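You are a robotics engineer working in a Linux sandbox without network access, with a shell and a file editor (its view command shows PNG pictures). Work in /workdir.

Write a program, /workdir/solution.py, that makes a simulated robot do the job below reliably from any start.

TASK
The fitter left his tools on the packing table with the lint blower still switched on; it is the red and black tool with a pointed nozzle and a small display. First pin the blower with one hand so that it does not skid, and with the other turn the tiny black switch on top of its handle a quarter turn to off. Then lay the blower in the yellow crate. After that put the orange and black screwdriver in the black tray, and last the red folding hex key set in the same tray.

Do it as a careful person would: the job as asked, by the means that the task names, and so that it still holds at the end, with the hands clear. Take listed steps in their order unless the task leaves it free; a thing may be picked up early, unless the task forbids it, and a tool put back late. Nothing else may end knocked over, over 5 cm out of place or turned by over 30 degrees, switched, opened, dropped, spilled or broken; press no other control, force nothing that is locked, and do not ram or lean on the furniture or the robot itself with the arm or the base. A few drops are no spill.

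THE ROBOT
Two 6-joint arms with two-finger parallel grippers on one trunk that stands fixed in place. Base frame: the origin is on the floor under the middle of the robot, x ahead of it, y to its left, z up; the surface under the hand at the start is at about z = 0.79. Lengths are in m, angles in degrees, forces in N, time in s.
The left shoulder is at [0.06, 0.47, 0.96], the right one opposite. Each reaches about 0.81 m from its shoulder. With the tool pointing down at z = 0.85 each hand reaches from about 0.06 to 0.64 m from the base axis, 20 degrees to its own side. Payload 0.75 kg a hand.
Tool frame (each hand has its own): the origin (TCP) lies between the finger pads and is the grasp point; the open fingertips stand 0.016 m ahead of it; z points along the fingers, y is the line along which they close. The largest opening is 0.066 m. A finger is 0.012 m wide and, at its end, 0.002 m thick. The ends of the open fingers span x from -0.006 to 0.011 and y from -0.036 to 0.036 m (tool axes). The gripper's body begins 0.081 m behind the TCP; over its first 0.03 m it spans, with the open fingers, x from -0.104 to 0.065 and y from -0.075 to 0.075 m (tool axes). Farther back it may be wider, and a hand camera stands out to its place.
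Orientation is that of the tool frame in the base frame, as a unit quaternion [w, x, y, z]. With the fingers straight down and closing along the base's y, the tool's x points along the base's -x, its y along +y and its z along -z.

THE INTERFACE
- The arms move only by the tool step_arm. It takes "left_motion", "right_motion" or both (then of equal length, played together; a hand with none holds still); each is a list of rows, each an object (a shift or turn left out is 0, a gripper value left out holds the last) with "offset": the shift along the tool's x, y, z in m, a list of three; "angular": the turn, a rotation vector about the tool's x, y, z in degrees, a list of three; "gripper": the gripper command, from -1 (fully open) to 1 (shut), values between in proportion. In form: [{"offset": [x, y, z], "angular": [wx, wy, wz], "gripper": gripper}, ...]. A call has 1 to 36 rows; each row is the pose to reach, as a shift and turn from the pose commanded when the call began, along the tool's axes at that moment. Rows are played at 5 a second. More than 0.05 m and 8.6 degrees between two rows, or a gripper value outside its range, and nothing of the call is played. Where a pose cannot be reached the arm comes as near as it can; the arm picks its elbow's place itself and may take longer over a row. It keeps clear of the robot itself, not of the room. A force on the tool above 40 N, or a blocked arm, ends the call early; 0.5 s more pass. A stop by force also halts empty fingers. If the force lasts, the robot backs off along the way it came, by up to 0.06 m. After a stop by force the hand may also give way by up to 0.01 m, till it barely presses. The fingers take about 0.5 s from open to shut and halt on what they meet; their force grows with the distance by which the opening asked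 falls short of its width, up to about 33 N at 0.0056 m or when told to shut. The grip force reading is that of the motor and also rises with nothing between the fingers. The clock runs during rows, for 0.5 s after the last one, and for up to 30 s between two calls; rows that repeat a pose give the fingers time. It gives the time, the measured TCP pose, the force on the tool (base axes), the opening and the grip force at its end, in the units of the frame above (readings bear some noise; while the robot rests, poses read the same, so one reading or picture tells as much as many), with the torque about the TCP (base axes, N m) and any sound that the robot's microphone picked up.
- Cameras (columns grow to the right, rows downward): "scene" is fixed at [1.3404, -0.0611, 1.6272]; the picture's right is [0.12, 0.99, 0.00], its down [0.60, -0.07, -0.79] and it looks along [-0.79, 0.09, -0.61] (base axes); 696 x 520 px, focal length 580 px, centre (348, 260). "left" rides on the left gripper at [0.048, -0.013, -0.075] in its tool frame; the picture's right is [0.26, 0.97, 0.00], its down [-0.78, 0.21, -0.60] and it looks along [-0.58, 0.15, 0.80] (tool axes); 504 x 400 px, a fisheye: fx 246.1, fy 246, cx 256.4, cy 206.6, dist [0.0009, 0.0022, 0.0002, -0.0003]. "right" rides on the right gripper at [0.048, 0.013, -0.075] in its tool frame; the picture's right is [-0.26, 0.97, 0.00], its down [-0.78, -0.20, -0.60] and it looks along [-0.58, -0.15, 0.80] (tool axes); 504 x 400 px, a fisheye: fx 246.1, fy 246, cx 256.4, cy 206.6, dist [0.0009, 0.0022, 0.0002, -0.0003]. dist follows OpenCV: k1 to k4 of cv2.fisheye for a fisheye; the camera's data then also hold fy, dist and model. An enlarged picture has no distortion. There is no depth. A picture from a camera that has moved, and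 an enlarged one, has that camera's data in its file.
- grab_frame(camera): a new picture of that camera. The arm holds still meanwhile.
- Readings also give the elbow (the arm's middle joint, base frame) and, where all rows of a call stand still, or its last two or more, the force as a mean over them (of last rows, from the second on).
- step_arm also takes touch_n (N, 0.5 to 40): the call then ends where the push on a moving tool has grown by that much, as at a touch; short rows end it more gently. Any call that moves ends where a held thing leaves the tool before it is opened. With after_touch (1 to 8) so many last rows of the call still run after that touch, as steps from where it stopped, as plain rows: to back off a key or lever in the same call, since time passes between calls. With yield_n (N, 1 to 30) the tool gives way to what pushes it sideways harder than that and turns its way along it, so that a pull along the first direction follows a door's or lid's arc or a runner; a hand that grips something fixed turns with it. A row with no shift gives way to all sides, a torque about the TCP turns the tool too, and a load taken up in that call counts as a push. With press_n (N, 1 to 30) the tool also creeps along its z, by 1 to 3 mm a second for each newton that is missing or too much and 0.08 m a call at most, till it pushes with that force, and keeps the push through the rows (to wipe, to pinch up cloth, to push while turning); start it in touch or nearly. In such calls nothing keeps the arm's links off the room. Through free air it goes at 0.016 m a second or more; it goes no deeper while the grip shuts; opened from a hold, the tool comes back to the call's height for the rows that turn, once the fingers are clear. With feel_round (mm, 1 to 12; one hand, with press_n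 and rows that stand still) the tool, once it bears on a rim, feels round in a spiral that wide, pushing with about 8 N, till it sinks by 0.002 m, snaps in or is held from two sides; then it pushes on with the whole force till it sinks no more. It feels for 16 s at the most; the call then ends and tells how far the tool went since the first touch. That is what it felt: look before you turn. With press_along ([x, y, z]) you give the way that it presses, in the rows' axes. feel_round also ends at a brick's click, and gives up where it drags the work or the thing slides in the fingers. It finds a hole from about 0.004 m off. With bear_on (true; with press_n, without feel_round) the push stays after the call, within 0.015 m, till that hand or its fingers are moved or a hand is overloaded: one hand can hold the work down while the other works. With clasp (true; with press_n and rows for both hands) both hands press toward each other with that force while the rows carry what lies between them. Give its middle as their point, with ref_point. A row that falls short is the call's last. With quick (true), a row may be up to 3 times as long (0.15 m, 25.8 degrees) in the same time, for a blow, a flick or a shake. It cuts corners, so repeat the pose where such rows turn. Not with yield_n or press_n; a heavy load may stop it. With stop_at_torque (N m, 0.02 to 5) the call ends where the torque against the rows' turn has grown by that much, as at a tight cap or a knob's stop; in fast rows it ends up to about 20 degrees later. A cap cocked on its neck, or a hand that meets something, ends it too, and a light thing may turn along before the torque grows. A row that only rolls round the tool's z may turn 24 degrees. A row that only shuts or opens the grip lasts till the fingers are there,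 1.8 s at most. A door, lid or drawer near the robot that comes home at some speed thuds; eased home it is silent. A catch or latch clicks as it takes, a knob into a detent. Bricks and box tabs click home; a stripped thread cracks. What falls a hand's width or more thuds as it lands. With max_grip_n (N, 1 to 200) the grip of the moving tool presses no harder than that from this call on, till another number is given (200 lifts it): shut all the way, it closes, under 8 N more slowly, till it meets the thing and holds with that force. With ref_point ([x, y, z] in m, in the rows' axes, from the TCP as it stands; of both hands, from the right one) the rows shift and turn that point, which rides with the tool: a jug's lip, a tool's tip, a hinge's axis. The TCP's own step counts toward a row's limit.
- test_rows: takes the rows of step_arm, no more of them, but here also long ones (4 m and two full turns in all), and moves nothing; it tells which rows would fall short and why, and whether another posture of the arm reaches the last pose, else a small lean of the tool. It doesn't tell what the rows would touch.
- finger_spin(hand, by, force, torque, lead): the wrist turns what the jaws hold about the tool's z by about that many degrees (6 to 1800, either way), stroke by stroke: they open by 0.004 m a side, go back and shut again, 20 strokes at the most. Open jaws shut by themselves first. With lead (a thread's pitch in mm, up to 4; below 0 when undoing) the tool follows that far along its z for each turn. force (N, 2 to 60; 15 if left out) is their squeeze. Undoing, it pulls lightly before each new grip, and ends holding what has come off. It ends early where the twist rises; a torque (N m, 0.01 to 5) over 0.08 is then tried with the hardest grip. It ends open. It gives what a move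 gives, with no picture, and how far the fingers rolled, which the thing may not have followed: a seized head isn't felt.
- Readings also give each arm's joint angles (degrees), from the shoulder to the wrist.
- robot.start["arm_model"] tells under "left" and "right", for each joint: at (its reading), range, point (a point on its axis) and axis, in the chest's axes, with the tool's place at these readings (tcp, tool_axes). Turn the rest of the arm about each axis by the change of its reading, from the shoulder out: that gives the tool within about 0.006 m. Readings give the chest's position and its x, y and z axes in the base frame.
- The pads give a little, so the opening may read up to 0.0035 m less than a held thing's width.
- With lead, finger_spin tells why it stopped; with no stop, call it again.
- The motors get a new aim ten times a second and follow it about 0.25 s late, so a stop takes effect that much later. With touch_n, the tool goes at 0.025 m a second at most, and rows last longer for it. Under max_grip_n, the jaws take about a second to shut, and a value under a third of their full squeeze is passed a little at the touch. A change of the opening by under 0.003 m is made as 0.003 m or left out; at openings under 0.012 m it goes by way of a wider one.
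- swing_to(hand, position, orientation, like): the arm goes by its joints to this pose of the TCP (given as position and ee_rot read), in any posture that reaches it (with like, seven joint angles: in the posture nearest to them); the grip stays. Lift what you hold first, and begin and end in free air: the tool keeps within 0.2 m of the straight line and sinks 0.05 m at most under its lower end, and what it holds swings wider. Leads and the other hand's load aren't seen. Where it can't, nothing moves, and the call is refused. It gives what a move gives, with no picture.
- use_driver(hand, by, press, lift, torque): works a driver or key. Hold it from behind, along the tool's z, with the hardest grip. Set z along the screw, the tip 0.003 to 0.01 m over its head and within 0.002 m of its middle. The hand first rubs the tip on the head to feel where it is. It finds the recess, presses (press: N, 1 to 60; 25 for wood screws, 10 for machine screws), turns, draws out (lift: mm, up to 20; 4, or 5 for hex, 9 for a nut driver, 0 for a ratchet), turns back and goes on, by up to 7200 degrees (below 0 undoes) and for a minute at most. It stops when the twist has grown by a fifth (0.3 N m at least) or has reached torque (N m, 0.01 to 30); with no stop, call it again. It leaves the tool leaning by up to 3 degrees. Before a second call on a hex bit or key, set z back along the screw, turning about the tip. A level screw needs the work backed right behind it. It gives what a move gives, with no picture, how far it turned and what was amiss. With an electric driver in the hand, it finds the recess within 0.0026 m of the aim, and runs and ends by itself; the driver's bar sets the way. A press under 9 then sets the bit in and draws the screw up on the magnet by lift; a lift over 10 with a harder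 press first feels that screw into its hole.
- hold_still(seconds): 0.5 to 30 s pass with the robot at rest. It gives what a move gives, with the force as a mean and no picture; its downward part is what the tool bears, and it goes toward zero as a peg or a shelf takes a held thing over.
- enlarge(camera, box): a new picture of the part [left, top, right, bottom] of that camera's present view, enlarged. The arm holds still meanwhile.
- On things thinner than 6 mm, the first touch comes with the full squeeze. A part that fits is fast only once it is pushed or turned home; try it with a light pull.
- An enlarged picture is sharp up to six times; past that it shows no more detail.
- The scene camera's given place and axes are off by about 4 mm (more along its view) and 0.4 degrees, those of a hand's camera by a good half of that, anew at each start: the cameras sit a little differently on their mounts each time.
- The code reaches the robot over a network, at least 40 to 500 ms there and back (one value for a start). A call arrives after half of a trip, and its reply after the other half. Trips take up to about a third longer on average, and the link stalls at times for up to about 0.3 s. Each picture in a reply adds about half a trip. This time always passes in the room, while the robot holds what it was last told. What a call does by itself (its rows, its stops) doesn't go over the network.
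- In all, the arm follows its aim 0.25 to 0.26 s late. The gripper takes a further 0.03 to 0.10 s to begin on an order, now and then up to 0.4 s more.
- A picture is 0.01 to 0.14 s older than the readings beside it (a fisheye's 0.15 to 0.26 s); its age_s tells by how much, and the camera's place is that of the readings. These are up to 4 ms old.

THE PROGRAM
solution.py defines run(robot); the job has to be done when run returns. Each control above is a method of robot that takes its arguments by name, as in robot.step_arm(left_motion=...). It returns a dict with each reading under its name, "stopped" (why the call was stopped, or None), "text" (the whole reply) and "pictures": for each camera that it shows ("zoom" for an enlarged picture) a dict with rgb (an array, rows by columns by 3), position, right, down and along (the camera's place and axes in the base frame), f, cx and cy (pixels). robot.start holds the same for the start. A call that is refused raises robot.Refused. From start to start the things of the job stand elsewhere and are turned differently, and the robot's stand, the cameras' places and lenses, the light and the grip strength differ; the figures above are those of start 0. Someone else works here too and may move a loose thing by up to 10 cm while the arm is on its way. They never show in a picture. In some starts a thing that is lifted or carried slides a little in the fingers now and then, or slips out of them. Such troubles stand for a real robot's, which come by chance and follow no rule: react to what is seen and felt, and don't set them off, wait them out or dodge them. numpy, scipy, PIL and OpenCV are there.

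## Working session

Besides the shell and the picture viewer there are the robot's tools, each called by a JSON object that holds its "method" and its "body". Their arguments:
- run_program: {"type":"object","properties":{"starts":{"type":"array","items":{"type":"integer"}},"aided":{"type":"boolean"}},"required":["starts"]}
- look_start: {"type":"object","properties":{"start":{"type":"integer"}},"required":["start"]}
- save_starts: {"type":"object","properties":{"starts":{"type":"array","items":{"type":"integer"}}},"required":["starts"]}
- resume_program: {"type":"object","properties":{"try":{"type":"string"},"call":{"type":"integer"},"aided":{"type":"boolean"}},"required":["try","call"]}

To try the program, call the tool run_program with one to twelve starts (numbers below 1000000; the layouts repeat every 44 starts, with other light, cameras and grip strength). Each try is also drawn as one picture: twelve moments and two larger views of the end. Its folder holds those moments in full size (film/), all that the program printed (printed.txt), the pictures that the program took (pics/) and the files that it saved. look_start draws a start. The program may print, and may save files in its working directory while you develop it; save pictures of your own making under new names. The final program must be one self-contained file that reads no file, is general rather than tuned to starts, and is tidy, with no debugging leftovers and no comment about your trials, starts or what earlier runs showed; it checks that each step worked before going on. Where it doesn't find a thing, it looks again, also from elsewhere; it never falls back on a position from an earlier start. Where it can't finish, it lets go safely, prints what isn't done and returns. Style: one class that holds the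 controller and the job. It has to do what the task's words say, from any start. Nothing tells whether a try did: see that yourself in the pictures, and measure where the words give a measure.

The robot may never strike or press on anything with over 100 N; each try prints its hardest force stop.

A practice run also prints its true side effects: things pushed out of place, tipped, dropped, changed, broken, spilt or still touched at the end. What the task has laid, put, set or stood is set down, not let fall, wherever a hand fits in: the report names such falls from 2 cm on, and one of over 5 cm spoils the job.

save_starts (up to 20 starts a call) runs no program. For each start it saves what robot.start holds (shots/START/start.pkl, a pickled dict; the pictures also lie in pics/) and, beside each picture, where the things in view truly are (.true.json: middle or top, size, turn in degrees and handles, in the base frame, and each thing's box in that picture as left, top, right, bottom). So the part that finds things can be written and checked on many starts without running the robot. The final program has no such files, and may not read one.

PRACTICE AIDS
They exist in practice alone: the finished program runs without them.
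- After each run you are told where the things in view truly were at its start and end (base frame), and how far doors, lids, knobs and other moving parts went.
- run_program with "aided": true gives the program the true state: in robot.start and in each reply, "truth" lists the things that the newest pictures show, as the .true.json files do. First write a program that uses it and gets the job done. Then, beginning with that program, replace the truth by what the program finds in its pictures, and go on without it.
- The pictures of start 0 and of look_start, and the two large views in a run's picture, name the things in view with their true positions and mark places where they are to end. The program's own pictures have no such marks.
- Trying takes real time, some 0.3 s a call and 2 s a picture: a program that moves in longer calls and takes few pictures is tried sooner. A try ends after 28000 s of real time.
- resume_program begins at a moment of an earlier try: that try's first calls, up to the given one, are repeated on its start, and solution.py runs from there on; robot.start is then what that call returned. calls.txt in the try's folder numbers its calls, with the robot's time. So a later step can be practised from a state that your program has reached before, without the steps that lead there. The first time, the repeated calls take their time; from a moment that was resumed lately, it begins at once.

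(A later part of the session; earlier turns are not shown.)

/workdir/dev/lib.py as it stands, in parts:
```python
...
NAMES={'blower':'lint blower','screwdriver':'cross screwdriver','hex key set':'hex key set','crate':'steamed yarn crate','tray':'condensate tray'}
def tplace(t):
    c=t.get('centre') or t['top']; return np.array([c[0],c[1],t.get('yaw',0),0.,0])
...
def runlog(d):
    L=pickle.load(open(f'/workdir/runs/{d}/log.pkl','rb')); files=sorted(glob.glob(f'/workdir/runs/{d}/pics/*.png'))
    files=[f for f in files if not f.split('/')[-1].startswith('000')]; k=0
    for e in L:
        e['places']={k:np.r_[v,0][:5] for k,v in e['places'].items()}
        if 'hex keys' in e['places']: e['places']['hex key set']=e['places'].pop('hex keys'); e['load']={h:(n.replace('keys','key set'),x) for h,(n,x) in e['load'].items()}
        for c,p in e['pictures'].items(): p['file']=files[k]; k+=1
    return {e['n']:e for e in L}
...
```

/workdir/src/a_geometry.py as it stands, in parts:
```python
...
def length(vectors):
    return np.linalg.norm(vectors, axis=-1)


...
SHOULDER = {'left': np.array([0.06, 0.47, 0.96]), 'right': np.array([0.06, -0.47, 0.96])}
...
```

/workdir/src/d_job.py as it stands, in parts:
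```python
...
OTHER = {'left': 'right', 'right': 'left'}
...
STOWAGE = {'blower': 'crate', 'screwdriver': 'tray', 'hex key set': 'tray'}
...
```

{"method": "run_program", "body": {"starts": [41,40,38,1,3,5,7,10,12,14,33,39], "aided": true}}

```text
start 41: the program ran to its end; ended at 256 s after 148 calls; force stops 0; side effects: none; picture: runs/021_start41/film.png
truly, at the start (base frame, m): lint blower middle [0.484, -0.152, 0.807], turned -27.0 degrees; lint blower switch middle [0.41, -0.115, 0.835], turned to 90.0 degrees (shut 0.0, open 90.0); steamed yarn crate top [0.435, 0.303, 0.794], turned -125.0 degrees; cross screwdriver middle [0.352, -0.356, 0.805], turned 105.0 degrees; condensate tray top [0.408, -0.649, 0.794], turned -159.0 degrees; hex key set middle [0.573, -0.353, 0.804], turned -74.0 degrees; steamed yarn crate middle [0.435, 0.303, 0.84], turned -125.0 degrees; condensate tray middle [0.408, -0.649, 0.82], turned -159.0 degrees
truly, at the end (base frame, m): lint blower middle [0.437, 0.282, 0.811], turned 54.0 degrees; lint blower switch middle [0.389, 0.215, 0.839], turned to 0.0 degrees (shut 0.0, open 90.0); steamed yarn crate top [0.435, 0.303, 0.794], turned -125.0 degrees; cross screwdriver middle [0.423, -0.685, 0.809], turned 9.0 degrees; condensate tray top [0.409, -0.65, 0.794], turned -159.0 degrees; hex key set middle [0.434, -0.618, 0.808], turned -174.0 degrees; steamed yarn crate middle [0.435, 0.303, 0.84], turned -125.0 degrees
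truly, parts that move: lint blower switch turns from 0 (shut) to 90 (open) degrees: 90 at the start, -0 to 90 on the way, 0 at the end
Done.
t256

start 40: the program ran to its end; ended at 271 s after 156 calls; force stops 0; side effects: none; picture: runs/021_start40/film.png
truly, at the start (base frame, m): lint blower middle [0.441, -0.163, 0.807], turned -91.0 degrees; lint blower switch middle [0.442, -0.081, 0.835], turned to 90.0 degrees (shut 0.0, open 90.0); steamed yarn crate top [0.412, 0.269, 0.794], turned -42.0 degrees; cross screwdriver middle [0.293, -0.437, 0.805], turned 10.0 degrees; condensate tray top [0.535, -0.662, 0.794], turned 147.0 degrees; hex key set middle [0.553, -0.356, 0.804], turned -50.0 degrees; steamed yarn crate middle [0.412, 0.269, 0.84], turned -42.0 degrees; condensate tray middle [0.535, -0.662, 0.82], turned 147.0 degrees; wax ring middle [0.65, -0.196, 0.798], turned -90.0 degrees
truly, at the end (base frame, m): lint blower middle [0.439, 0.267, 0.811], turned -42.0 degrees; lint blower switch middle [0.378, 0.322, 0.839], turned to 0.0 degrees (shut 0.0, open 90.0); steamed yarn crate top [0.412, 0.269, 0.794], turned -42.0 degrees; cross screwdriver middle [0.555, -0.636, 0.809], turned -18.0 degrees; condensate tray top [0.537, -0.663, 0.794], turned 147.0 degrees; hex key set middle [0.551, -0.71, 0.808], turned -19.0 degrees; steamed yarn crate middle [0.412, 0.269, 0.84], turned -42.0 degrees
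truly, parts that move: lint blower switch turns from 0 (shut) to 90 (open) degrees: 90 at the start, -0 to 90 on the way, 0 at the end
Done.
t270

start 38: the program ran to its end; ended at 273 s after 125 calls; force stops 0; side effects: none; picture: runs/021_start38/film.png
truly, at the start (base frame, m): lint blower middle [0.488, -0.043, 0.807], turned -45.0 degrees; lint blower switch middle [0.429, 0.016, 0.835], turned to 90.0 degrees (shut 0.0, open 90.0); steamed yarn crate top [0.446, 0.32, 0.794], turned -150.0 degrees; cross screwdriver middle [0.366, -0.232, 0.805], turned -26.0 degrees; condensate tray top [0.648, -0.54, 0.794], turned -174.0 degrees; hex key set middle [0.666, -0.219, 0.804], turned -151.0 degrees; steamed yarn crate middle [0.446, 0.32, 0.84], turned -150.0 degrees
truly, at the end (base frame, m): lint blower middle [0.468, 0.309, 0.811], turned 13.0 degrees; lint blower switch middle [0.387, 0.289, 0.839], turned to 0.0 degrees (shut 0.0, open 90.0); steamed yarn crate top [0.446, 0.32, 0.794], turned -150.0 degrees; cross screwdriver middle [0.654, -0.569, 0.809], turned -11.0 degrees; condensate tray top [0.65, -0.54, 0.794], turned -174.0 degrees; hex key set middle [0.695, -0.508, 0.808], turned -174.0 degrees; steamed yarn crate middle [0.446, 0.32, 0.84], turned -150.0 degrees
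truly, parts that move: lint blower switch turns from 0 (shut) to 90 (open) degrees: 90 at the start, -0 to 90 on the way, 0 at the end
Done.
t273

start 1: the program ran to its end; ended at 415 s after 217 calls; force stops 9, the hardest at 40 N; side effects: none; picture: runs/021_start1/film.png
truly, at the start (base frame, m): lint blower middle [0.464, 0.063, 0.807], turned -31.0 degrees; lint blower switch middle [0.393, 0.105, 0.835], turned to 90.0 degrees (shut 0.0, open 90.0); steamed yarn crate top [0.515, 0.399, 0.794], turned -88.0 degrees; cross screwdriver middle [0.343, -0.519, 0.805], turned 103.0 degrees; condensate tray top [0.511, -0.538, 0.794], turned -89.0 degrees; hex key set middle [0.685, -0.243, 0.804], turned -138.0 degrees
truly, at the end (base frame, m): lint blower middle [0.541, 0.103, 0.807], turned -30.0 degrees; lint blower switch middle [0.469, 0.144, 0.835], turned to 0.0 degrees (shut 0.0, open 90.0); steamed yarn crate top [0.515, 0.399, 0.794], turned -89.0 degrees; cross screwdriver middle [0.343, -0.519, 0.805], turned 103.0 degrees; condensate tray top [0.511, -0.538, 0.794], turned -89.0 degrees; hex key set middle [0.685, -0.243, 0.804], turned -138.0 degrees
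truly, parts that move: lint blower switch turns from 0 (shut) to 90 (open) degrees: 90 at the start, -0 to 90 on the way, 0 at the end
Trying again: the blower is somewhere else now.
Trying again: there is no way to get at the blower.
Trying again: the left hand did not get down to its place.
Trying again: the left hand was held up.
Trying again: there is no way to get at the blower.
Trying again: there is no way to get at the blower.
Trying again: the left hand did not get down to its place.
Trying again: there is no way to get at the blower.
Trying again: the left hand did not get down to its place.
Trying again: there is no way to get at the blower.
Trying again: the left hand did not get down to its place.
Trying again: the left arm did not lift the blower.
Trying again: the left arm did not lift the blower.
Trying again: the left hand did not get down to its place.
Trying again: there is no way to get at the blower.
Not done: put the blower in the crate, put the screwdriver in the tray, put the hex key set in the tray.
t415

start 3: the program ran to its end; ended at 260 s after 149 calls; force stops 0; side effects: none; picture: runs/021_start3/film.png
truly, at the start (base frame, m): lint blower middle [0.45, -0.079, 0.807], turned -23.0 degrees; lint blower switch middle [0.373, -0.048, 0.835], turned to 90.0 degrees (shut 0.0, open 90.0); steamed yarn crate top [0.521, 0.268, 0.794], turned -55.0 degrees; cross screwdriver middle [0.33, -0.533, 0.805], turned -117.0 degrees; condensate tray top [0.584, -0.572, 0.794], turned -30.0 degrees; hex key set middle [0.603, -0.307, 0.804], turned 29.0 degrees; steamed yarn crate middle [0.521, 0.268, 0.84], turned -55.0 degrees
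truly, at the end (base frame, m): lint blower middle [0.544, 0.257, 0.811], turned -56.0 degrees; lint blower switch middle [0.497, 0.325, 0.839], turned to 0.0 degrees (shut 0.0, open 90.0); steamed yarn crate top [0.521, 0.268, 0.794], turned -55.0 degrees; cross screwdriver middle [0.565, -0.605, 0.809], turned -47.0 degrees; condensate tray top [0.585, -0.572, 0.794], turned -30.0 degrees; hex key set middle [0.634, -0.568, 0.808], turned -31.0 degrees; steamed yarn crate middle [0.521, 0.268, 0.84], turned -55.0 degrees
truly, parts that move: lint blower switch turns from 0 (shut) to 90 (open) degrees: 90 at the start, 0 to 90 on the way, 0 at the end
Done.
t260

start 5: the program ran to its end; ended at 254 s after 158 calls; force stops 0; side effects: none; picture: runs/021_start5/film.png
truly, at the start (base frame, m): lint blower middle [0.433, 0.068, 0.807], turned -141.0 degrees; lint blower switch middle [0.497, 0.12, 0.835], turned to 90.0 degrees (shut 0.0, open 90.0); steamed yarn crate top [0.435, 0.529, 0.794], turned -57.0 degrees; cross screwdriver middle [0.324, -0.294, 0.805], turned -126.0 degrees; condensate tray top [0.591, -0.357, 0.794], turned 19.0 degrees; hex key set middle [0.632, -0.078, 0.804], turned 57.0 degrees; condensate tray middle [0.591, -0.357, 0.82], turned 19.0 degrees
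truly, at the end (base frame, m): lint blower middle [0.458, 0.52, 0.811], turned 123.0 degrees; lint blower switch middle [0.503, 0.45, 0.839], turned to 0.0 degrees (shut 0.0, open 90.0); steamed yarn crate top [0.435, 0.529, 0.794], turned -57.0 degrees; cross screwdriver middle [0.579, -0.328, 0.809], turned -178.0 degrees; condensate tray top [0.592, -0.357, 0.794], turned 19.0 degrees; hex key set middle [0.57, -0.398, 0.808], turned 3.0 degrees
truly, parts that move: lint blower switch turns from 0 (shut) to 90 (open) degrees: 90 at the start, -0 to 90 on the way, 0 at the end
Trying again: the blower is somewhere else now.
Done.
t254

start 7: the program ran to its end; ended at 284 s after 126 calls; force stops 0; side effects: none; picture: runs/021_start7/film.png
truly, at the start (base frame, m): lint blower middle [0.412, -0.029, 0.807], turned -54.0 degrees; lint blower switch middle [0.363, 0.037, 0.835], turned to 90.0 degrees (shut 0.0, open 90.0); steamed yarn crate top [0.495, 0.4, 0.794], turned 151.0 degrees; cross screwdriver middle [0.309, -0.4, 0.805], turned 92.0 degrees; condensate tray top [0.579, -0.542, 0.794], turned 46.0 degrees; hex key set middle [0.573, -0.252, 0.804], turned 165.0 degrees
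truly, at the end (base frame, m): lint blower middle [0.522, 0.409, 0.811], turned -14.0 degrees; lint blower switch middle [0.442, 0.428, 0.839], turned to 0.0 degrees (shut 0.0, open 90.0); steamed yarn crate top [0.495, 0.4, 0.794], turned 151.0 degrees; cross screwdriver middle [0.555, -0.516, 0.809], turned 62.0 degrees; condensate tray top [0.58, -0.542, 0.794], turned 46.0 degrees; hex key set middle [0.621, -0.532, 0.808], turned 61.0 degrees
truly, parts that move: lint blower switch turns from 0 (shut) to 90 (open) degrees: 90 at the start, -0 to 90 on the way, 0 at the end
Done.
t284

start 10: the program ran to its end; ended at 304 s after 132 calls; force stops 0; side effects: none; picture: runs/021_start10/film.png
truly, at the start (base frame, m): lint blower middle [0.426, 0.173, 0.807], turned -27.0 degrees; lint blower switch middle [0.353, 0.21, 0.835], turned to 90.0 degrees (shut 0.0, open 90.0); steamed yarn crate top [0.443, 0.584, 0.794], turned 112.0 degrees; cross screwdriver middle [0.366, -0.097, 0.805], turned 87.0 degrees; condensate tray top [0.599, -0.33, 0.794], turned -27.0 degrees; hex key set middle [0.445, -0.092, 0.804], turned 63.0 degrees; wax ring middle [0.65, 0.11, 0.798], turned -90.0 degrees
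truly, at the end (base frame, m): lint blower middle [0.464, 0.567, 0.811], turned -68.0 degrees; lint blower switch middle [0.433, 0.644, 0.839], turned to 0.0 degrees (shut 0.0, open 90.0); steamed yarn crate top [0.443, 0.584, 0.794], turned 112.0 degrees; cross screwdriver middle [0.588, -0.358, 0.809], turned -46.0 degrees; condensate tray top [0.6, -0.33, 0.794], turned -27.0 degrees; hex key set middle [0.649, -0.315, 0.808], turned -26.0 degrees
truly, parts that move: lint blower switch turns from 0 (shut) to 90 (open) degrees: 90 at the start, -0 to 90 on the way, 0 at the end
Done.
t304

start 12: the program ran to its end; ended at 294 s after 165 calls; force stops 0; side effects: none; picture: runs/021_start12/film.png
truly, at the start (base frame, m): lint blower middle [0.523, -0.142, 0.807], turned -83.0 degrees; lint blower switch middle [0.512, -0.06, 0.835], turned to 90.0 degrees (shut 0.0, open 90.0); steamed yarn crate top [0.466, 0.302, 0.794], turned 60.0 degrees; cross screwdriver middle [0.327, -0.42, 0.805], turned 65.0 degrees; condensate tray top [0.635, -0.604, 0.794], turned 171.0 degrees; hex key set middle [0.649, -0.372, 0.804], turned 11.0 degrees; steamed yarn crate middle [0.466, 0.302, 0.84], turned 60.0 degrees
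truly, at the end (base frame, m): lint blower middle [0.475, 0.274, 0.811], turned -121.0 degrees; lint blower switch middle [0.517, 0.344, 0.839], turned to 0.0 degrees (shut 0.0, open 90.0); steamed yarn crate top [0.466, 0.302, 0.794], turned 60.0 degrees; cross screwdriver middle [0.642, -0.574, 0.809], turned 5.0 degrees; condensate tray top [0.636, -0.604, 0.794], turned 171.0 degrees; hex key set middle [0.685, -0.638, 0.808], turned -9.0 degrees; steamed yarn crate middle [0.466, 0.302, 0.84], turned 60.0 degrees
truly, parts that move: lint blower switch turns from 0 (shut) to 90 (open) degrees: 90 at the start, -0 to 90 on the way, 0 at the end
Trying again: the screwdriver slipped out of the right hand.
Done.
t294

start 14: the program ran to its end; ended at 235 s after 126 calls; force stops 0; side effects: none; picture: runs/021_start14/film.png
truly, at the start (base frame, m): lint blower middle [0.355, 0.119, 0.807], turned -117.0 degrees; lint blower switch middle [0.393, 0.192, 0.835], turned to 90.0 degrees (shut 0.0, open 90.0); steamed yarn crate top [0.523, 0.489, 0.794], turned -90.0 degrees; cross screwdriver middle [0.281, -0.291, 0.805], turned -115.0 degrees; condensate tray top [0.594, -0.38, 0.794], turned 65.0 degrees; hex key set middle [0.515, -0.095, 0.804], turned 148.0 degrees
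truly, at the end (base frame, m): lint blower middle [0.532, 0.477, 0.811], turned 92.0 degrees; lint blower switch middle [0.534, 0.395, 0.839], turned to 0.0 degrees (shut 0.0, open 90.0); steamed yarn crate top [0.523, 0.489, 0.794], turned -90.0 degrees; cross screwdriver middle [0.563, -0.361, 0.809], turned 81.0 degrees; condensate tray top [0.595, -0.38, 0.794], turned 65.0 degrees; hex key set middle [0.627, -0.365, 0.808], turned -115.0 degrees
truly, parts that move: lint blower switch turns from 0 (shut) to 90 (open) degrees: 90 at the start, -0 to 90 on the way, 0 at the end
Done.
t234

start 33: the program ran to its end; ended at 350 s after 181 calls; force stops 8, the hardest at 40 N; side effects: none; picture: runs/021_start33/film.png
truly, at the start (base frame, m): lint blower middle [0.509, -0.039, 0.807], turned -49.0 degrees; lint blower switch middle [0.454, 0.023, 0.835], turned to 90.0 degrees (shut 0.0, open 90.0); steamed yarn crate top [0.441, 0.343, 0.794], turned 158.0 degrees; cross screwdriver middle [0.323, -0.23, 0.805], turned -65.0 degrees; condensate tray top [0.644, -0.481, 0.794], turned -2.0 degrees; hex key set middle [0.484, -0.236, 0.804], turned 72.0 degrees; steamed yarn crate middle [0.441, 0.343, 0.84], turned 158.0 degrees
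truly, at the end (base frame, m): lint blower middle [0.568, -0.018, 0.807], turned -38.0 degrees; lint blower switch middle [0.503, 0.033, 0.835], turned to 0.0 degrees (shut 0.0, open 90.0); steamed yarn crate top [0.441, 0.343, 0.794], turned 158.0 degrees; cross screwdriver middle [0.323, -0.23, 0.805], turned -65.0 degrees; condensate tray top [0.644, -0.481, 0.794], turned -2.0 degrees; hex key set middle [0.484, -0.236, 0.804], turned 72.0 degrees; steamed yarn crate middle [0.441, 0.343, 0.84], turned 158.0 degrees
truly, parts that move: lint blower switch turns from 0 (shut) to 90 (open) degrees: 90 at the start, -0 to 90 on the way, 0 at the end
Trying again: the blower is somewhere else now.
Trying again: the fingers did not close on the blower as they should.
Trying again: there is no way to get at the blower.
Trying again: the left arm did not lift the blower.
Trying again: the left arm did not lift the blower.
Trying again: the left arm did not lift the blower.
Trying again: the left arm did not lift the blower.
Trying again: there is no way to get at the blower.
Trying again: the left arm did not lift the blower.
Trying again: the left arm did not lift the blower.
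Not done: put the blower in the crate, put the screwdriver in the tray, put the hex key set in the tray.
t350

start 39: the program ran to its end; ended at 383 s after 185 calls; force stops 0; side effects: none; picture: runs/021_start39/film.png
truly, at the start (base frame, m): lint blower middle [0.431, -0.067, 0.807], turned -156.0 degrees; lint blower switch middle [0.506, -0.034, 0.835], turned to 90.0 degrees (shut 0.0, open 90.0); steamed yarn crate top [0.454, 0.416, 0.794], turned -51.0 degrees; cross screwdriver middle [0.338, -0.294, 0.805], turned 146.0 degrees; condensate tray top [0.629, -0.435, 0.794], turned -80.0 degrees; hex key set middle [0.669, -0.149, 0.804], turned -44.0 degrees; condensate tray middle [0.629, -0.435, 0.82], turned -80.0 degrees
truly, at the end (base frame, m): lint blower middle [0.482, 0.408, 0.811], turned -50.0 degrees; lint blower switch middle [0.43, 0.472, 0.839], turned to 0.0 degrees (shut 0.0, open 90.0); steamed yarn crate top [0.454, 0.416, 0.794], turned -51.0 degrees; cross screwdriver middle [0.587, -0.432, 0.809], turned -97.0 degrees; condensate tray top [0.631, -0.435, 0.794], turned -80.0 degrees; hex key set middle [0.668, -0.469, 0.808], turned 34.0 degrees; steamed yarn crate middle [0.454, 0.416, 0.84], turned -51.0 degrees
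truly, parts that move: lint blower switch turns from 0 (shut) to 90 (open) degrees: 90 at the start, -0 to 90 on the way, 0 at the end
Done.
t383
```

```bash
cd /workdir && awk '/somewhere else/{p=1} p' runs/021_start33/log.txt | grep -E "plan_|!!|STOP|set_fingers|recognise" | grep -v "crate\|tray\|screwdriver\|hex" | cut -c1-175 | awk 'NR<=48'
```

```text
!! the blower is somewhere else now
   plan_transfer left blower 1000.0 
   plan_transfer left blower 1000.0 
   plan_transfer right blower 30.4 [-15 0 22][-0 -8 180]
   recognise #58 blower [553.8 -64.7 315.1 0.9] tilt[-3.0 -2.2] m0.93 v0.88 err[-1.2 11.3 0.1]
   recognise #60 blower [551.8 -63.2 315.8 1.5] tilt[-1.8 -2.8] m0.96 v0.82 err[-3.2 12.8 0.8]
   recognise #62 blower [551.7 -63.3 315.8 1.6] tilt[-1.8 -2.9] m0.96 v0.82 err[-3.3 12.7 0.8]
66 t138.5 stow/arrange/pick/set_fingers R 2 [547 -49 840][13 -32 136] F[-1 -2 9] Tz0.06 w0.0/15 
67 t140.7 stow/arrange/pick/set_fingers R 2 [547 -49 840][13 -32 136] F[6 6 1] Tz-0.09 w66.1/0 
!! the fingers did not close on the blower as they should
   recognise #71 blower [583.4 -48.7 321.3 -0.2] tilt[0.1 0.2] m0.90 v1.00 err[-2.6 -6.7 -1.7]
   recognise #72 blower [581.6 -48.5 321.2 -0.5] tilt[0.3 -0.1] m0.88 v1.00 err[-4.4 -6.5 -1.8]
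   plan_transfer left blower 1000.0 
   plan_transfer left blower 1000.0 
   plan_transfer right blower 1000.0 
!! there is no way to get at the blower
   recognise #74 blower [581.6 -48.3 321.1 0.0] tilt[0.5 -0.0] m0.91 v1.00 err[-4.4 -6.3 -1.9]
   recognise #75 blower [581.5 -48.0 321.1 0.7] tilt[0.5 0.1] m0.90 v1.00 err[-4.5 -6.0 -1.9]
   plan_transfer left blower 12.7 [-27 0 22][0 -30 0]
   recognise #77 blower [584.9 -46.7 321.9 -0.5] tilt[1.0 -0.6] m0.91 v0.97 err[-1.1 -4.7 -1.1]
   recognise #79 blower [584.2 -46.5 321.9 -0.7] tilt[1.2 -0.8] m0.96 v0.92 err[-1.8 -4.5 -1.1]
   recognise #81 blower [584.0 -46.5 321.9 -0.6] tilt[1.4 -0.9] m0.96 v0.92 err[-2.0 -4.5 -1.1]
85 t175.9 stow/pick/set_fingers L 2 [563 -28 812][-21 -28 -38] F[24 -26 1] Tz0.03 w55.8/21 
86 t177.7 stow/pick/move L 7 [560 -25 813][-20 -27 -38] F[-23 24 -0] Tz-0.08 w55.8/21 STOP the force on the tool passed its limit at 40  stops so far: 1, the hardest at 40 N e
88 t181.0 stow/pick/let_go/set_fingers L 2 [560 -25 813][-20 -28 -38] F[-6 6 2] Tz0.05 w65.9/0  stops so far: 1, the hardest at 40 N
!! the left arm did not lift the blower
   recognise #92 blower [579.4 -44.2 321.4 0.3] tilt[0.6 -0.1] m0.90 v1.00 err[-4.6 -6.2 -1.6]
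   recognise #93 blower [578.8 -43.9 321.4 0.5] tilt[0.6 -0.1] m0.89 v1.00 err[-5.2 -5.9 -1.6]
   plan_transfer left blower 15.6 [-27 0 22][0 -30 0]
   recognise #95 blower [583.5 -41.7 322.2 -0.7] tilt[1.1 -0.6] m0.91 v0.96 err[-0.5 -3.7 -0.8]
   recognise #97 blower [582.6 -41.4 322.1 -0.7] tilt[1.2 -0.8] m0.89 v0.92 err[-1.4 -3.4 -0.9]
   recognise #99 blower [582.6 -41.4 322.1 -0.7] tilt[1.2 -0.8] m0.93 v0.91 err[-1.4 -3.4 -0.9]
102 t205.2 stow/pick/set_fingers L 2 [561 -25 812][-20 -27 -38] F[-14 14 4] Tz0.12 w55.8/21  stops so far: 1, the hardest at 40 N
103 t207.0 stow/pick/move L 8 [557 -21 812][-19 -26 -38] F[-25 26 -0] Tz0.01 w55.8/21 STOP the force on the tool passed its limit at 40  stops so far: 2, the hardest at 40 N e
105 t210.3 stow/pick/let_go/set_fingers L 2 [557 -21 812][-19 -26 -38] F[-4 5 1] Tz0.05 w65.9/0  stops so far: 2, the hardest at 40 N
!! the left arm did not lift the blower
   recognise #109 blower [576.2 -39.8 321.3 0.0] tilt[0.5 -0.1] m0.90 v1.00 err[-3.8 -6.8 -1.7]
   recognise #110 blower [575.7 -40.1 321.3 0.2] tilt[0.6 -0.2] m0.90 v1.00 err[-4.3 -7.1 -1.7]
   plan_transfer left blower 19.7 [-27 0 22][-6 -29 -12]
   plan_transfer left blower 19.2 [-27 0 22][-6 -29 -12]
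   plan_transfer right blower 25.4 [-27 0 22][0 -8 0]
   recognise #112 blower [579.7 -35.2 322.2 -1.2] tilt[1.0 -0.2] m0.89 v0.93 err[-0.3 -2.2 -0.8]
   recognise #114 blower [578.8 -34.9 322.4 -1.2] tilt[0.6 0.0] m0.90 v0.90 err[-1.2 -1.9 -0.6]
   recognise #116 blower [578.8 -34.9 322.4 -1.1] tilt[0.6 0.0] m0.90 v0.90 err[-1.2 -1.9 -0.6]
119 t236.0 stow/arrange/pick/set_fingers L 2 [557 -19 811][-23 -21 -50] F[-16 18 3] Tz0.08 w59.8/21  stops so far: 2, the hardest at 40 N
120 t237.7 stow/arrange/pick/move L 8 [552 -14 811][-22 -20 -50] F[-17 16 0] Tz0.00 w59.6/20 STOP the force on the tool passed its limit at 40  stops so far: 3, the hardest at
122 t241.1 stow/arrange/pick/let_go/set_fingers L 2 [553 -16 812][-23 -20 -50] F[0 0 1] Tz-0.03 w66.1/0  stops so far: 3, the hardest at 40 N
!! the left arm did not lift the blower
```

```bash
cd /workdir && awk '/somewhere else/{p=1} p' runs/021_start1/log.txt | grep -E "plan_|!!|STOP|settle" | cut -c1-190 | awk 'NR<=36'
```

```text
!! the blower is somewhere else now
   plan_switch 1000.0 
   plan_transfer left blower 1000.0 
   plan_transfer right blower 1000.0 
!! there is no way to get at the blower
   plan_switch 30.5 [15 -11 49][39 10 352][-82 0 63][0 0 45]
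   plan_transfer left blower 24.4 [-27 0 22][-0 -0 -12]
   plan_transfer right blower 1000.0 
31 t70.9 switch_off/arrange/pick/settle/move L 5 [522 122 847][-0 3 -35] F[-3 2 -6] Tz0.01 w66.0/0  err[0.9 -0.4 -3.3]
32 t72.7 switch_off/arrange/pick/settle/move L 5 [521 123 845][0 3 -35] F[-12 9 -1] Tz0.00 w66.0/0  err[-0.6 1.0 -4.9]
33 t74.3 switch_off/arrange/pick/settle/move L 4 [520 123 848][0 3 -35] F[-26 19 -3] Tz0.00 w66.0/0  err[-0.9 1.3 -2.3]
34 t76.1 switch_off/arrange/pick/settle/move L 5 [524 120 855][-1 2 -35] F[3 -4 -5] Tz0.01 w66.0/0  err[3.1 -2.3 4.9]
!! the left hand did not get down to its place
   plan_switch 30.8 [15 -11 49][39 10 352][-82 0 63][0 0 45]
   plan_transfer left blower 27.8 [-27 0 22][-0 -0 -12]
   plan_transfer right blower 1000.0 
47 t106.5 switch_off/arrange/pick/settle/move L 4 [522 121 848][0 3 -35] F[-31 22 -2] Tz0.00 w66.0/0  err[0.6 -1.0 -1.3]
48 t108.9 switch_off/arrange/pick/settle/move L 8 [522 121 819][-0 2 -35] F[7 -5 6] Tz-0.04 w66.0/0  err[2.6 -0.5 3.5]
49 t110.5 switch_off/arrange/pick/settle/move L 4 [516 123 814][1 3 -35] F[-15 11 2] Tz0.01 w66.0/0  err[-2.9 1.1 -1.3]
50 t112.3 switch_off/arrange/pick/settle/move L 4 [519 121 814][0 3 -35] F[-12 8 4] Tz-0.04 w66.0/0  err[-0.7 -0.5 -2.3]
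54 t120.6 switch_off/arrange/put_aside/carry/travel/move L 18 [511 128 837][3 6 -35] F[13 -10 1] Tz-0.02 w58.8/33 STOP the force on the tool passed its limit at 40  stops so far: 1, the hard
55 t122.2 switch_off/arrange/put_aside/carry/travel/new/ease L 18 [505 132 847][4 8 -35] F[18 -14 2] Tz0.02 w59.2/0 STOP the force on the tool passed its limit at 40  stops so far: 2, the ha
!! the left hand was held up
56 t123.7 recover/put_aside/carry/travel/move L 20 [509 130 862][2 6 -35] F[-30 22 -3] Tz-0.03 w59.8/0 STOP the force on the tool passed its limit at 40  stops so far: 3, the hardest at 40 N
   plan_switch 1000.0 
   plan_transfer left blower 1000.0 
   plan_transfer right blower 1000.0 
!! there is no way to get at the blower
   plan_switch 33.5 [15 -11 49][39 10 352][-82 0 63][0 0 45]
   plan_transfer left blower 1000.0 
   plan_transfer right blower 1000.0 
81 t184.1 switch_off/pin/settle/move R 9 [555 90 851][56 -19 -33] F[-20 -17 6] Tz-0.29 w0.0/25  stops so far: 3, the hardest at 40 N err[-0.4 -1.1 -0.7]
94 t202.3 switch_off/turn_switch/settle/move L 8 [459 151 856][-0 1 21] F[4 -3 6] Tz0.08 w25.8/0  stops so far: 3, the hardest at 40 N err[1.2 -0.6 0.8]
97 t211.6 switch_off/turn_switch L 15 [459 151 855][-0 0 116] F[-9 6 -3] Tz0.00 w8.5/33 STOP the torque grew by the amount asked; the comm stops so far: 3, the hardest at 40 N
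   plan_transfer left blower 1000.0 
   plan_transfer left blower 1000.0 
```

```bash
cd /workdir/dev && cat > m1.py <<'E'
from lib import *; import os
seen=set()
for d in sorted(glob.glob('/workdir/runs/0*_start*')):
    if not os.path.exists(d+'/log.pkl'): continue
    L=pickle.load(open(d+'/log.pkl','rb')); last={}; touched={}
    for e in L:
        for n in STOWAGE:
            t=e['truth'].get(NAMES[n])
            if any(l[0][:3]==n[:3] for l in e['load'].values()) or 'set_fingers' in e['where'] and 'pick' in e['where']: last.pop(n,None); touched[n]=e['n']; continue
            if not t or e['n']<touched.get(n,-99)+8: continue
            p=tplace(t)
            if n in last and length(p[:2]-last[n][:2])>.035 and t['centre'][2]<.808:
                key=(d.split('start')[1],n,tuple((p[:2]-last[n][:2]).round(2)))
                r=[length(x[:2]-SHOULDER[h][:2]) for x in(last[n],p) for h in OTHER]
                if key not in seen: print(os.path.basename(d).replace('_start',':'),n[:3],last[n][:3],'d',(p-last[n])[:3].round(2),'L %.2f>%.2f R %.2f>%.2f'%(r[0],r[2],r[1],r[3]),e['where'][:22])
                seen.add(key)
            last[n]=p
E
python m1.py
```

```text
Traceback (most recent call last):
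  File "/workdir/dev/m1.py", line 8, in <module>
    t=e['truth'].get(NAMES[n])
      ~^^^^^^^^^
TypeError: tuple indices must be integers or slices, not str
```

```bash
cd /workdir/dev && sed -i "s#runs/0\*_start\*#runs/0*_start*')):\n    if int(d.split('/')[-1][:3])<6: continue\n  \#if ((('#" m1.py && sed -i "s/^  #if.*//" m1.py && python m1.py
```

```text
Traceback (most recent call last):
  File "/workdir/dev/m1.py", line 10, in <module>
    t=e['truth'].get(NAMES[n])
      ~^^^^^^^^^
TypeError: tuple indices must be integers or slices, not str
```

```bash
cd /workdir/dev && sed -i "s/last={}; touched={}/last={}; touched={}\n    if not isinstance(L[0],dict) or 'load' not in L[0]: continue/" m1.py && python m1.py
```

```text
009:0 blo [  0.411   0.073 -47.   ] d [-0.04  0.08  2.  ] L 0.53>0.44 R 0.65>0.70 stow/pick/approach/mov
009:3 blo [  0.448  -0.077 -24.   ] d [0.08 0.05 5.  ] L 0.67>0.68 R 0.55>0.64 stow/pick/approach/mov
010:0 scr [   0.264   -0.153 -117.   ] d [ 0.06 -0.05 -1.  ] L 0.66>0.73 R 0.38>0.37 stow/pick/approach/go/
010:1 blo [  0.464   0.063 -31.   ] d [ 0.06 -0.    1.  ] L 0.57>0.62 R 0.67>0.70 switch_off/pin/approac
010:2 hex [  0.58   -0.177 135.   ] d [-0.04 -0.03  0.  ] L 0.83>0.83 R 0.60>0.54 stow/pick/approach/go/
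010:23 blo [   0.377   -0.013 -165.   ] d [ 0.04 -0.06  8.  ] L 0.58>0.65 R 0.56>0.53 switch_off/arrange/pic
011:12 blo [  0.322  -0.045 -75.   ] d [0.07 0.02 9.  ] L 0.58>0.59 R 0.50>0.56 stow/pick/approach/go/
011:13 blo [   0.505   -0.118 -103.   ] d [ 0.04 -0.06  2.  ] L 0.74>0.81 R 0.57>0.56 switch_off/arrange/pic
011:20 blo [   0.453   -0.105 -161.   ] d [-0.04  0.04 -5.  ] L 0.70>0.64 R 0.54>0.54 switch_off/arrange/pic
011:39 blo [  0.296  -0.028 -95.   ] d [ 0.03 -0.09  2.  ] L 0.55>0.64 R 0.50>0.44 stow/pick/approach/go/
011:42 blo [   0.439    0.146 -115.   ] d [-0.04  0.06 -5.  ] L 0.50>0.43 R 0.72>0.76 stow/pick/approach/go/
011:7 blo [  0.412  -0.027 -54.   ] d [0.05 0.02 5.  ] L 0.61>0.62 R 0.57>0.61 stow/pick/approach/go/
011:8 blo [  0.311  -0.043 -87.   ] d [ 0.04 -0.07  2.  ] L 0.57>0.65 R 0.50>0.46 stow/pick/settle/move
012:19 blo [   0.362    0.14  -135.   ] d [-0.04 -0.07  2.  ] L 0.45>0.48 R 0.68>0.60 stow/pick/approach/go/
013:16 blo [   0.365    0.055 -153.   ] d [ 0.03 -0.1   7.  ] L 0.52>0.61 R 0.61>0.54 stow/pick/approach/go/
013:22 blo [   0.298   -0.007 -102.   ] d [-0.01 -0.08  2.  ] L 0.53>0.61 R 0.52>0.44 stow/pick/approach/go/
013:26 blo [  0.426   0.076 -78.   ] d [-0.02  0.07 -1.  ] L 0.54>0.47 R 0.66>0.71 stow/pick/approach/go/
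013:27 blo [   0.379   -0.167 -155.   ] d [ 0.09 -0.03  6.  ] L 0.71>0.78 R 0.44>0.49 switch_off/arrange/pic
014:30 hex [  0.625  -0.32  -38.   ] d [-0.03 -0.04 -1.  ] L 0.97>0.99 R 0.58>0.55 stow/pick/approach/go/
014:33 blo [  0.51   -0.041 -43.   ] d [ 0.04 -0.08 -2.  ] L 0.68>0.76 R 0.62>0.60 stow/pick/approach/go/
014:34 scr [ 0.321 -0.17  71.   ] d [ 0.05  0.02 -1.  ] L 0.69>0.69 R 0.40>0.45 stow/pick/approach/go/
015:4 scr [  0.316  -0.302 -54.   ] d [ 0.01  0.1  -4.  ] L 0.81>0.73 R 0.31>0.37 stow/pick/approach/go/
015:41 blo [  0.358  -0.017 -47.   ] d [ 0.06 -0.06  0.  ] L 0.57>0.65 R 0.54>0.53 stow/pick/approach/go/
015:43 blo [  0.396  -0.153 -89.   ] d [-0.02 -0.08 -1.  ] L 0.71>0.77 R 0.46>0.40 switch_off/arrange/pic
015:6 blo [  0.431  -0.232 -86.   ] d [ 0.01 -0.07  0.  ] L 0.79>0.86 R 0.44>0.42 switch_off/arrange/pic
021:1 blo [  0.464   0.063 -31.   ] d [0.08 0.04 7.  ] L 0.57>0.61 R 0.67>0.75 switch_off/pin/approac
021:33 blo [  0.513  -0.042 -45.   ] d [ 0.04 -0.03  0.  ] L 0.68>0.74 R 0.62>0.63 stow/pick/approach/go/
021:5 blo [   0.433    0.068 -141.   ] d [-0.06  0.04 -8.  ] L 0.55>0.47 R 0.65>0.66 switch_off/pin/approac
```

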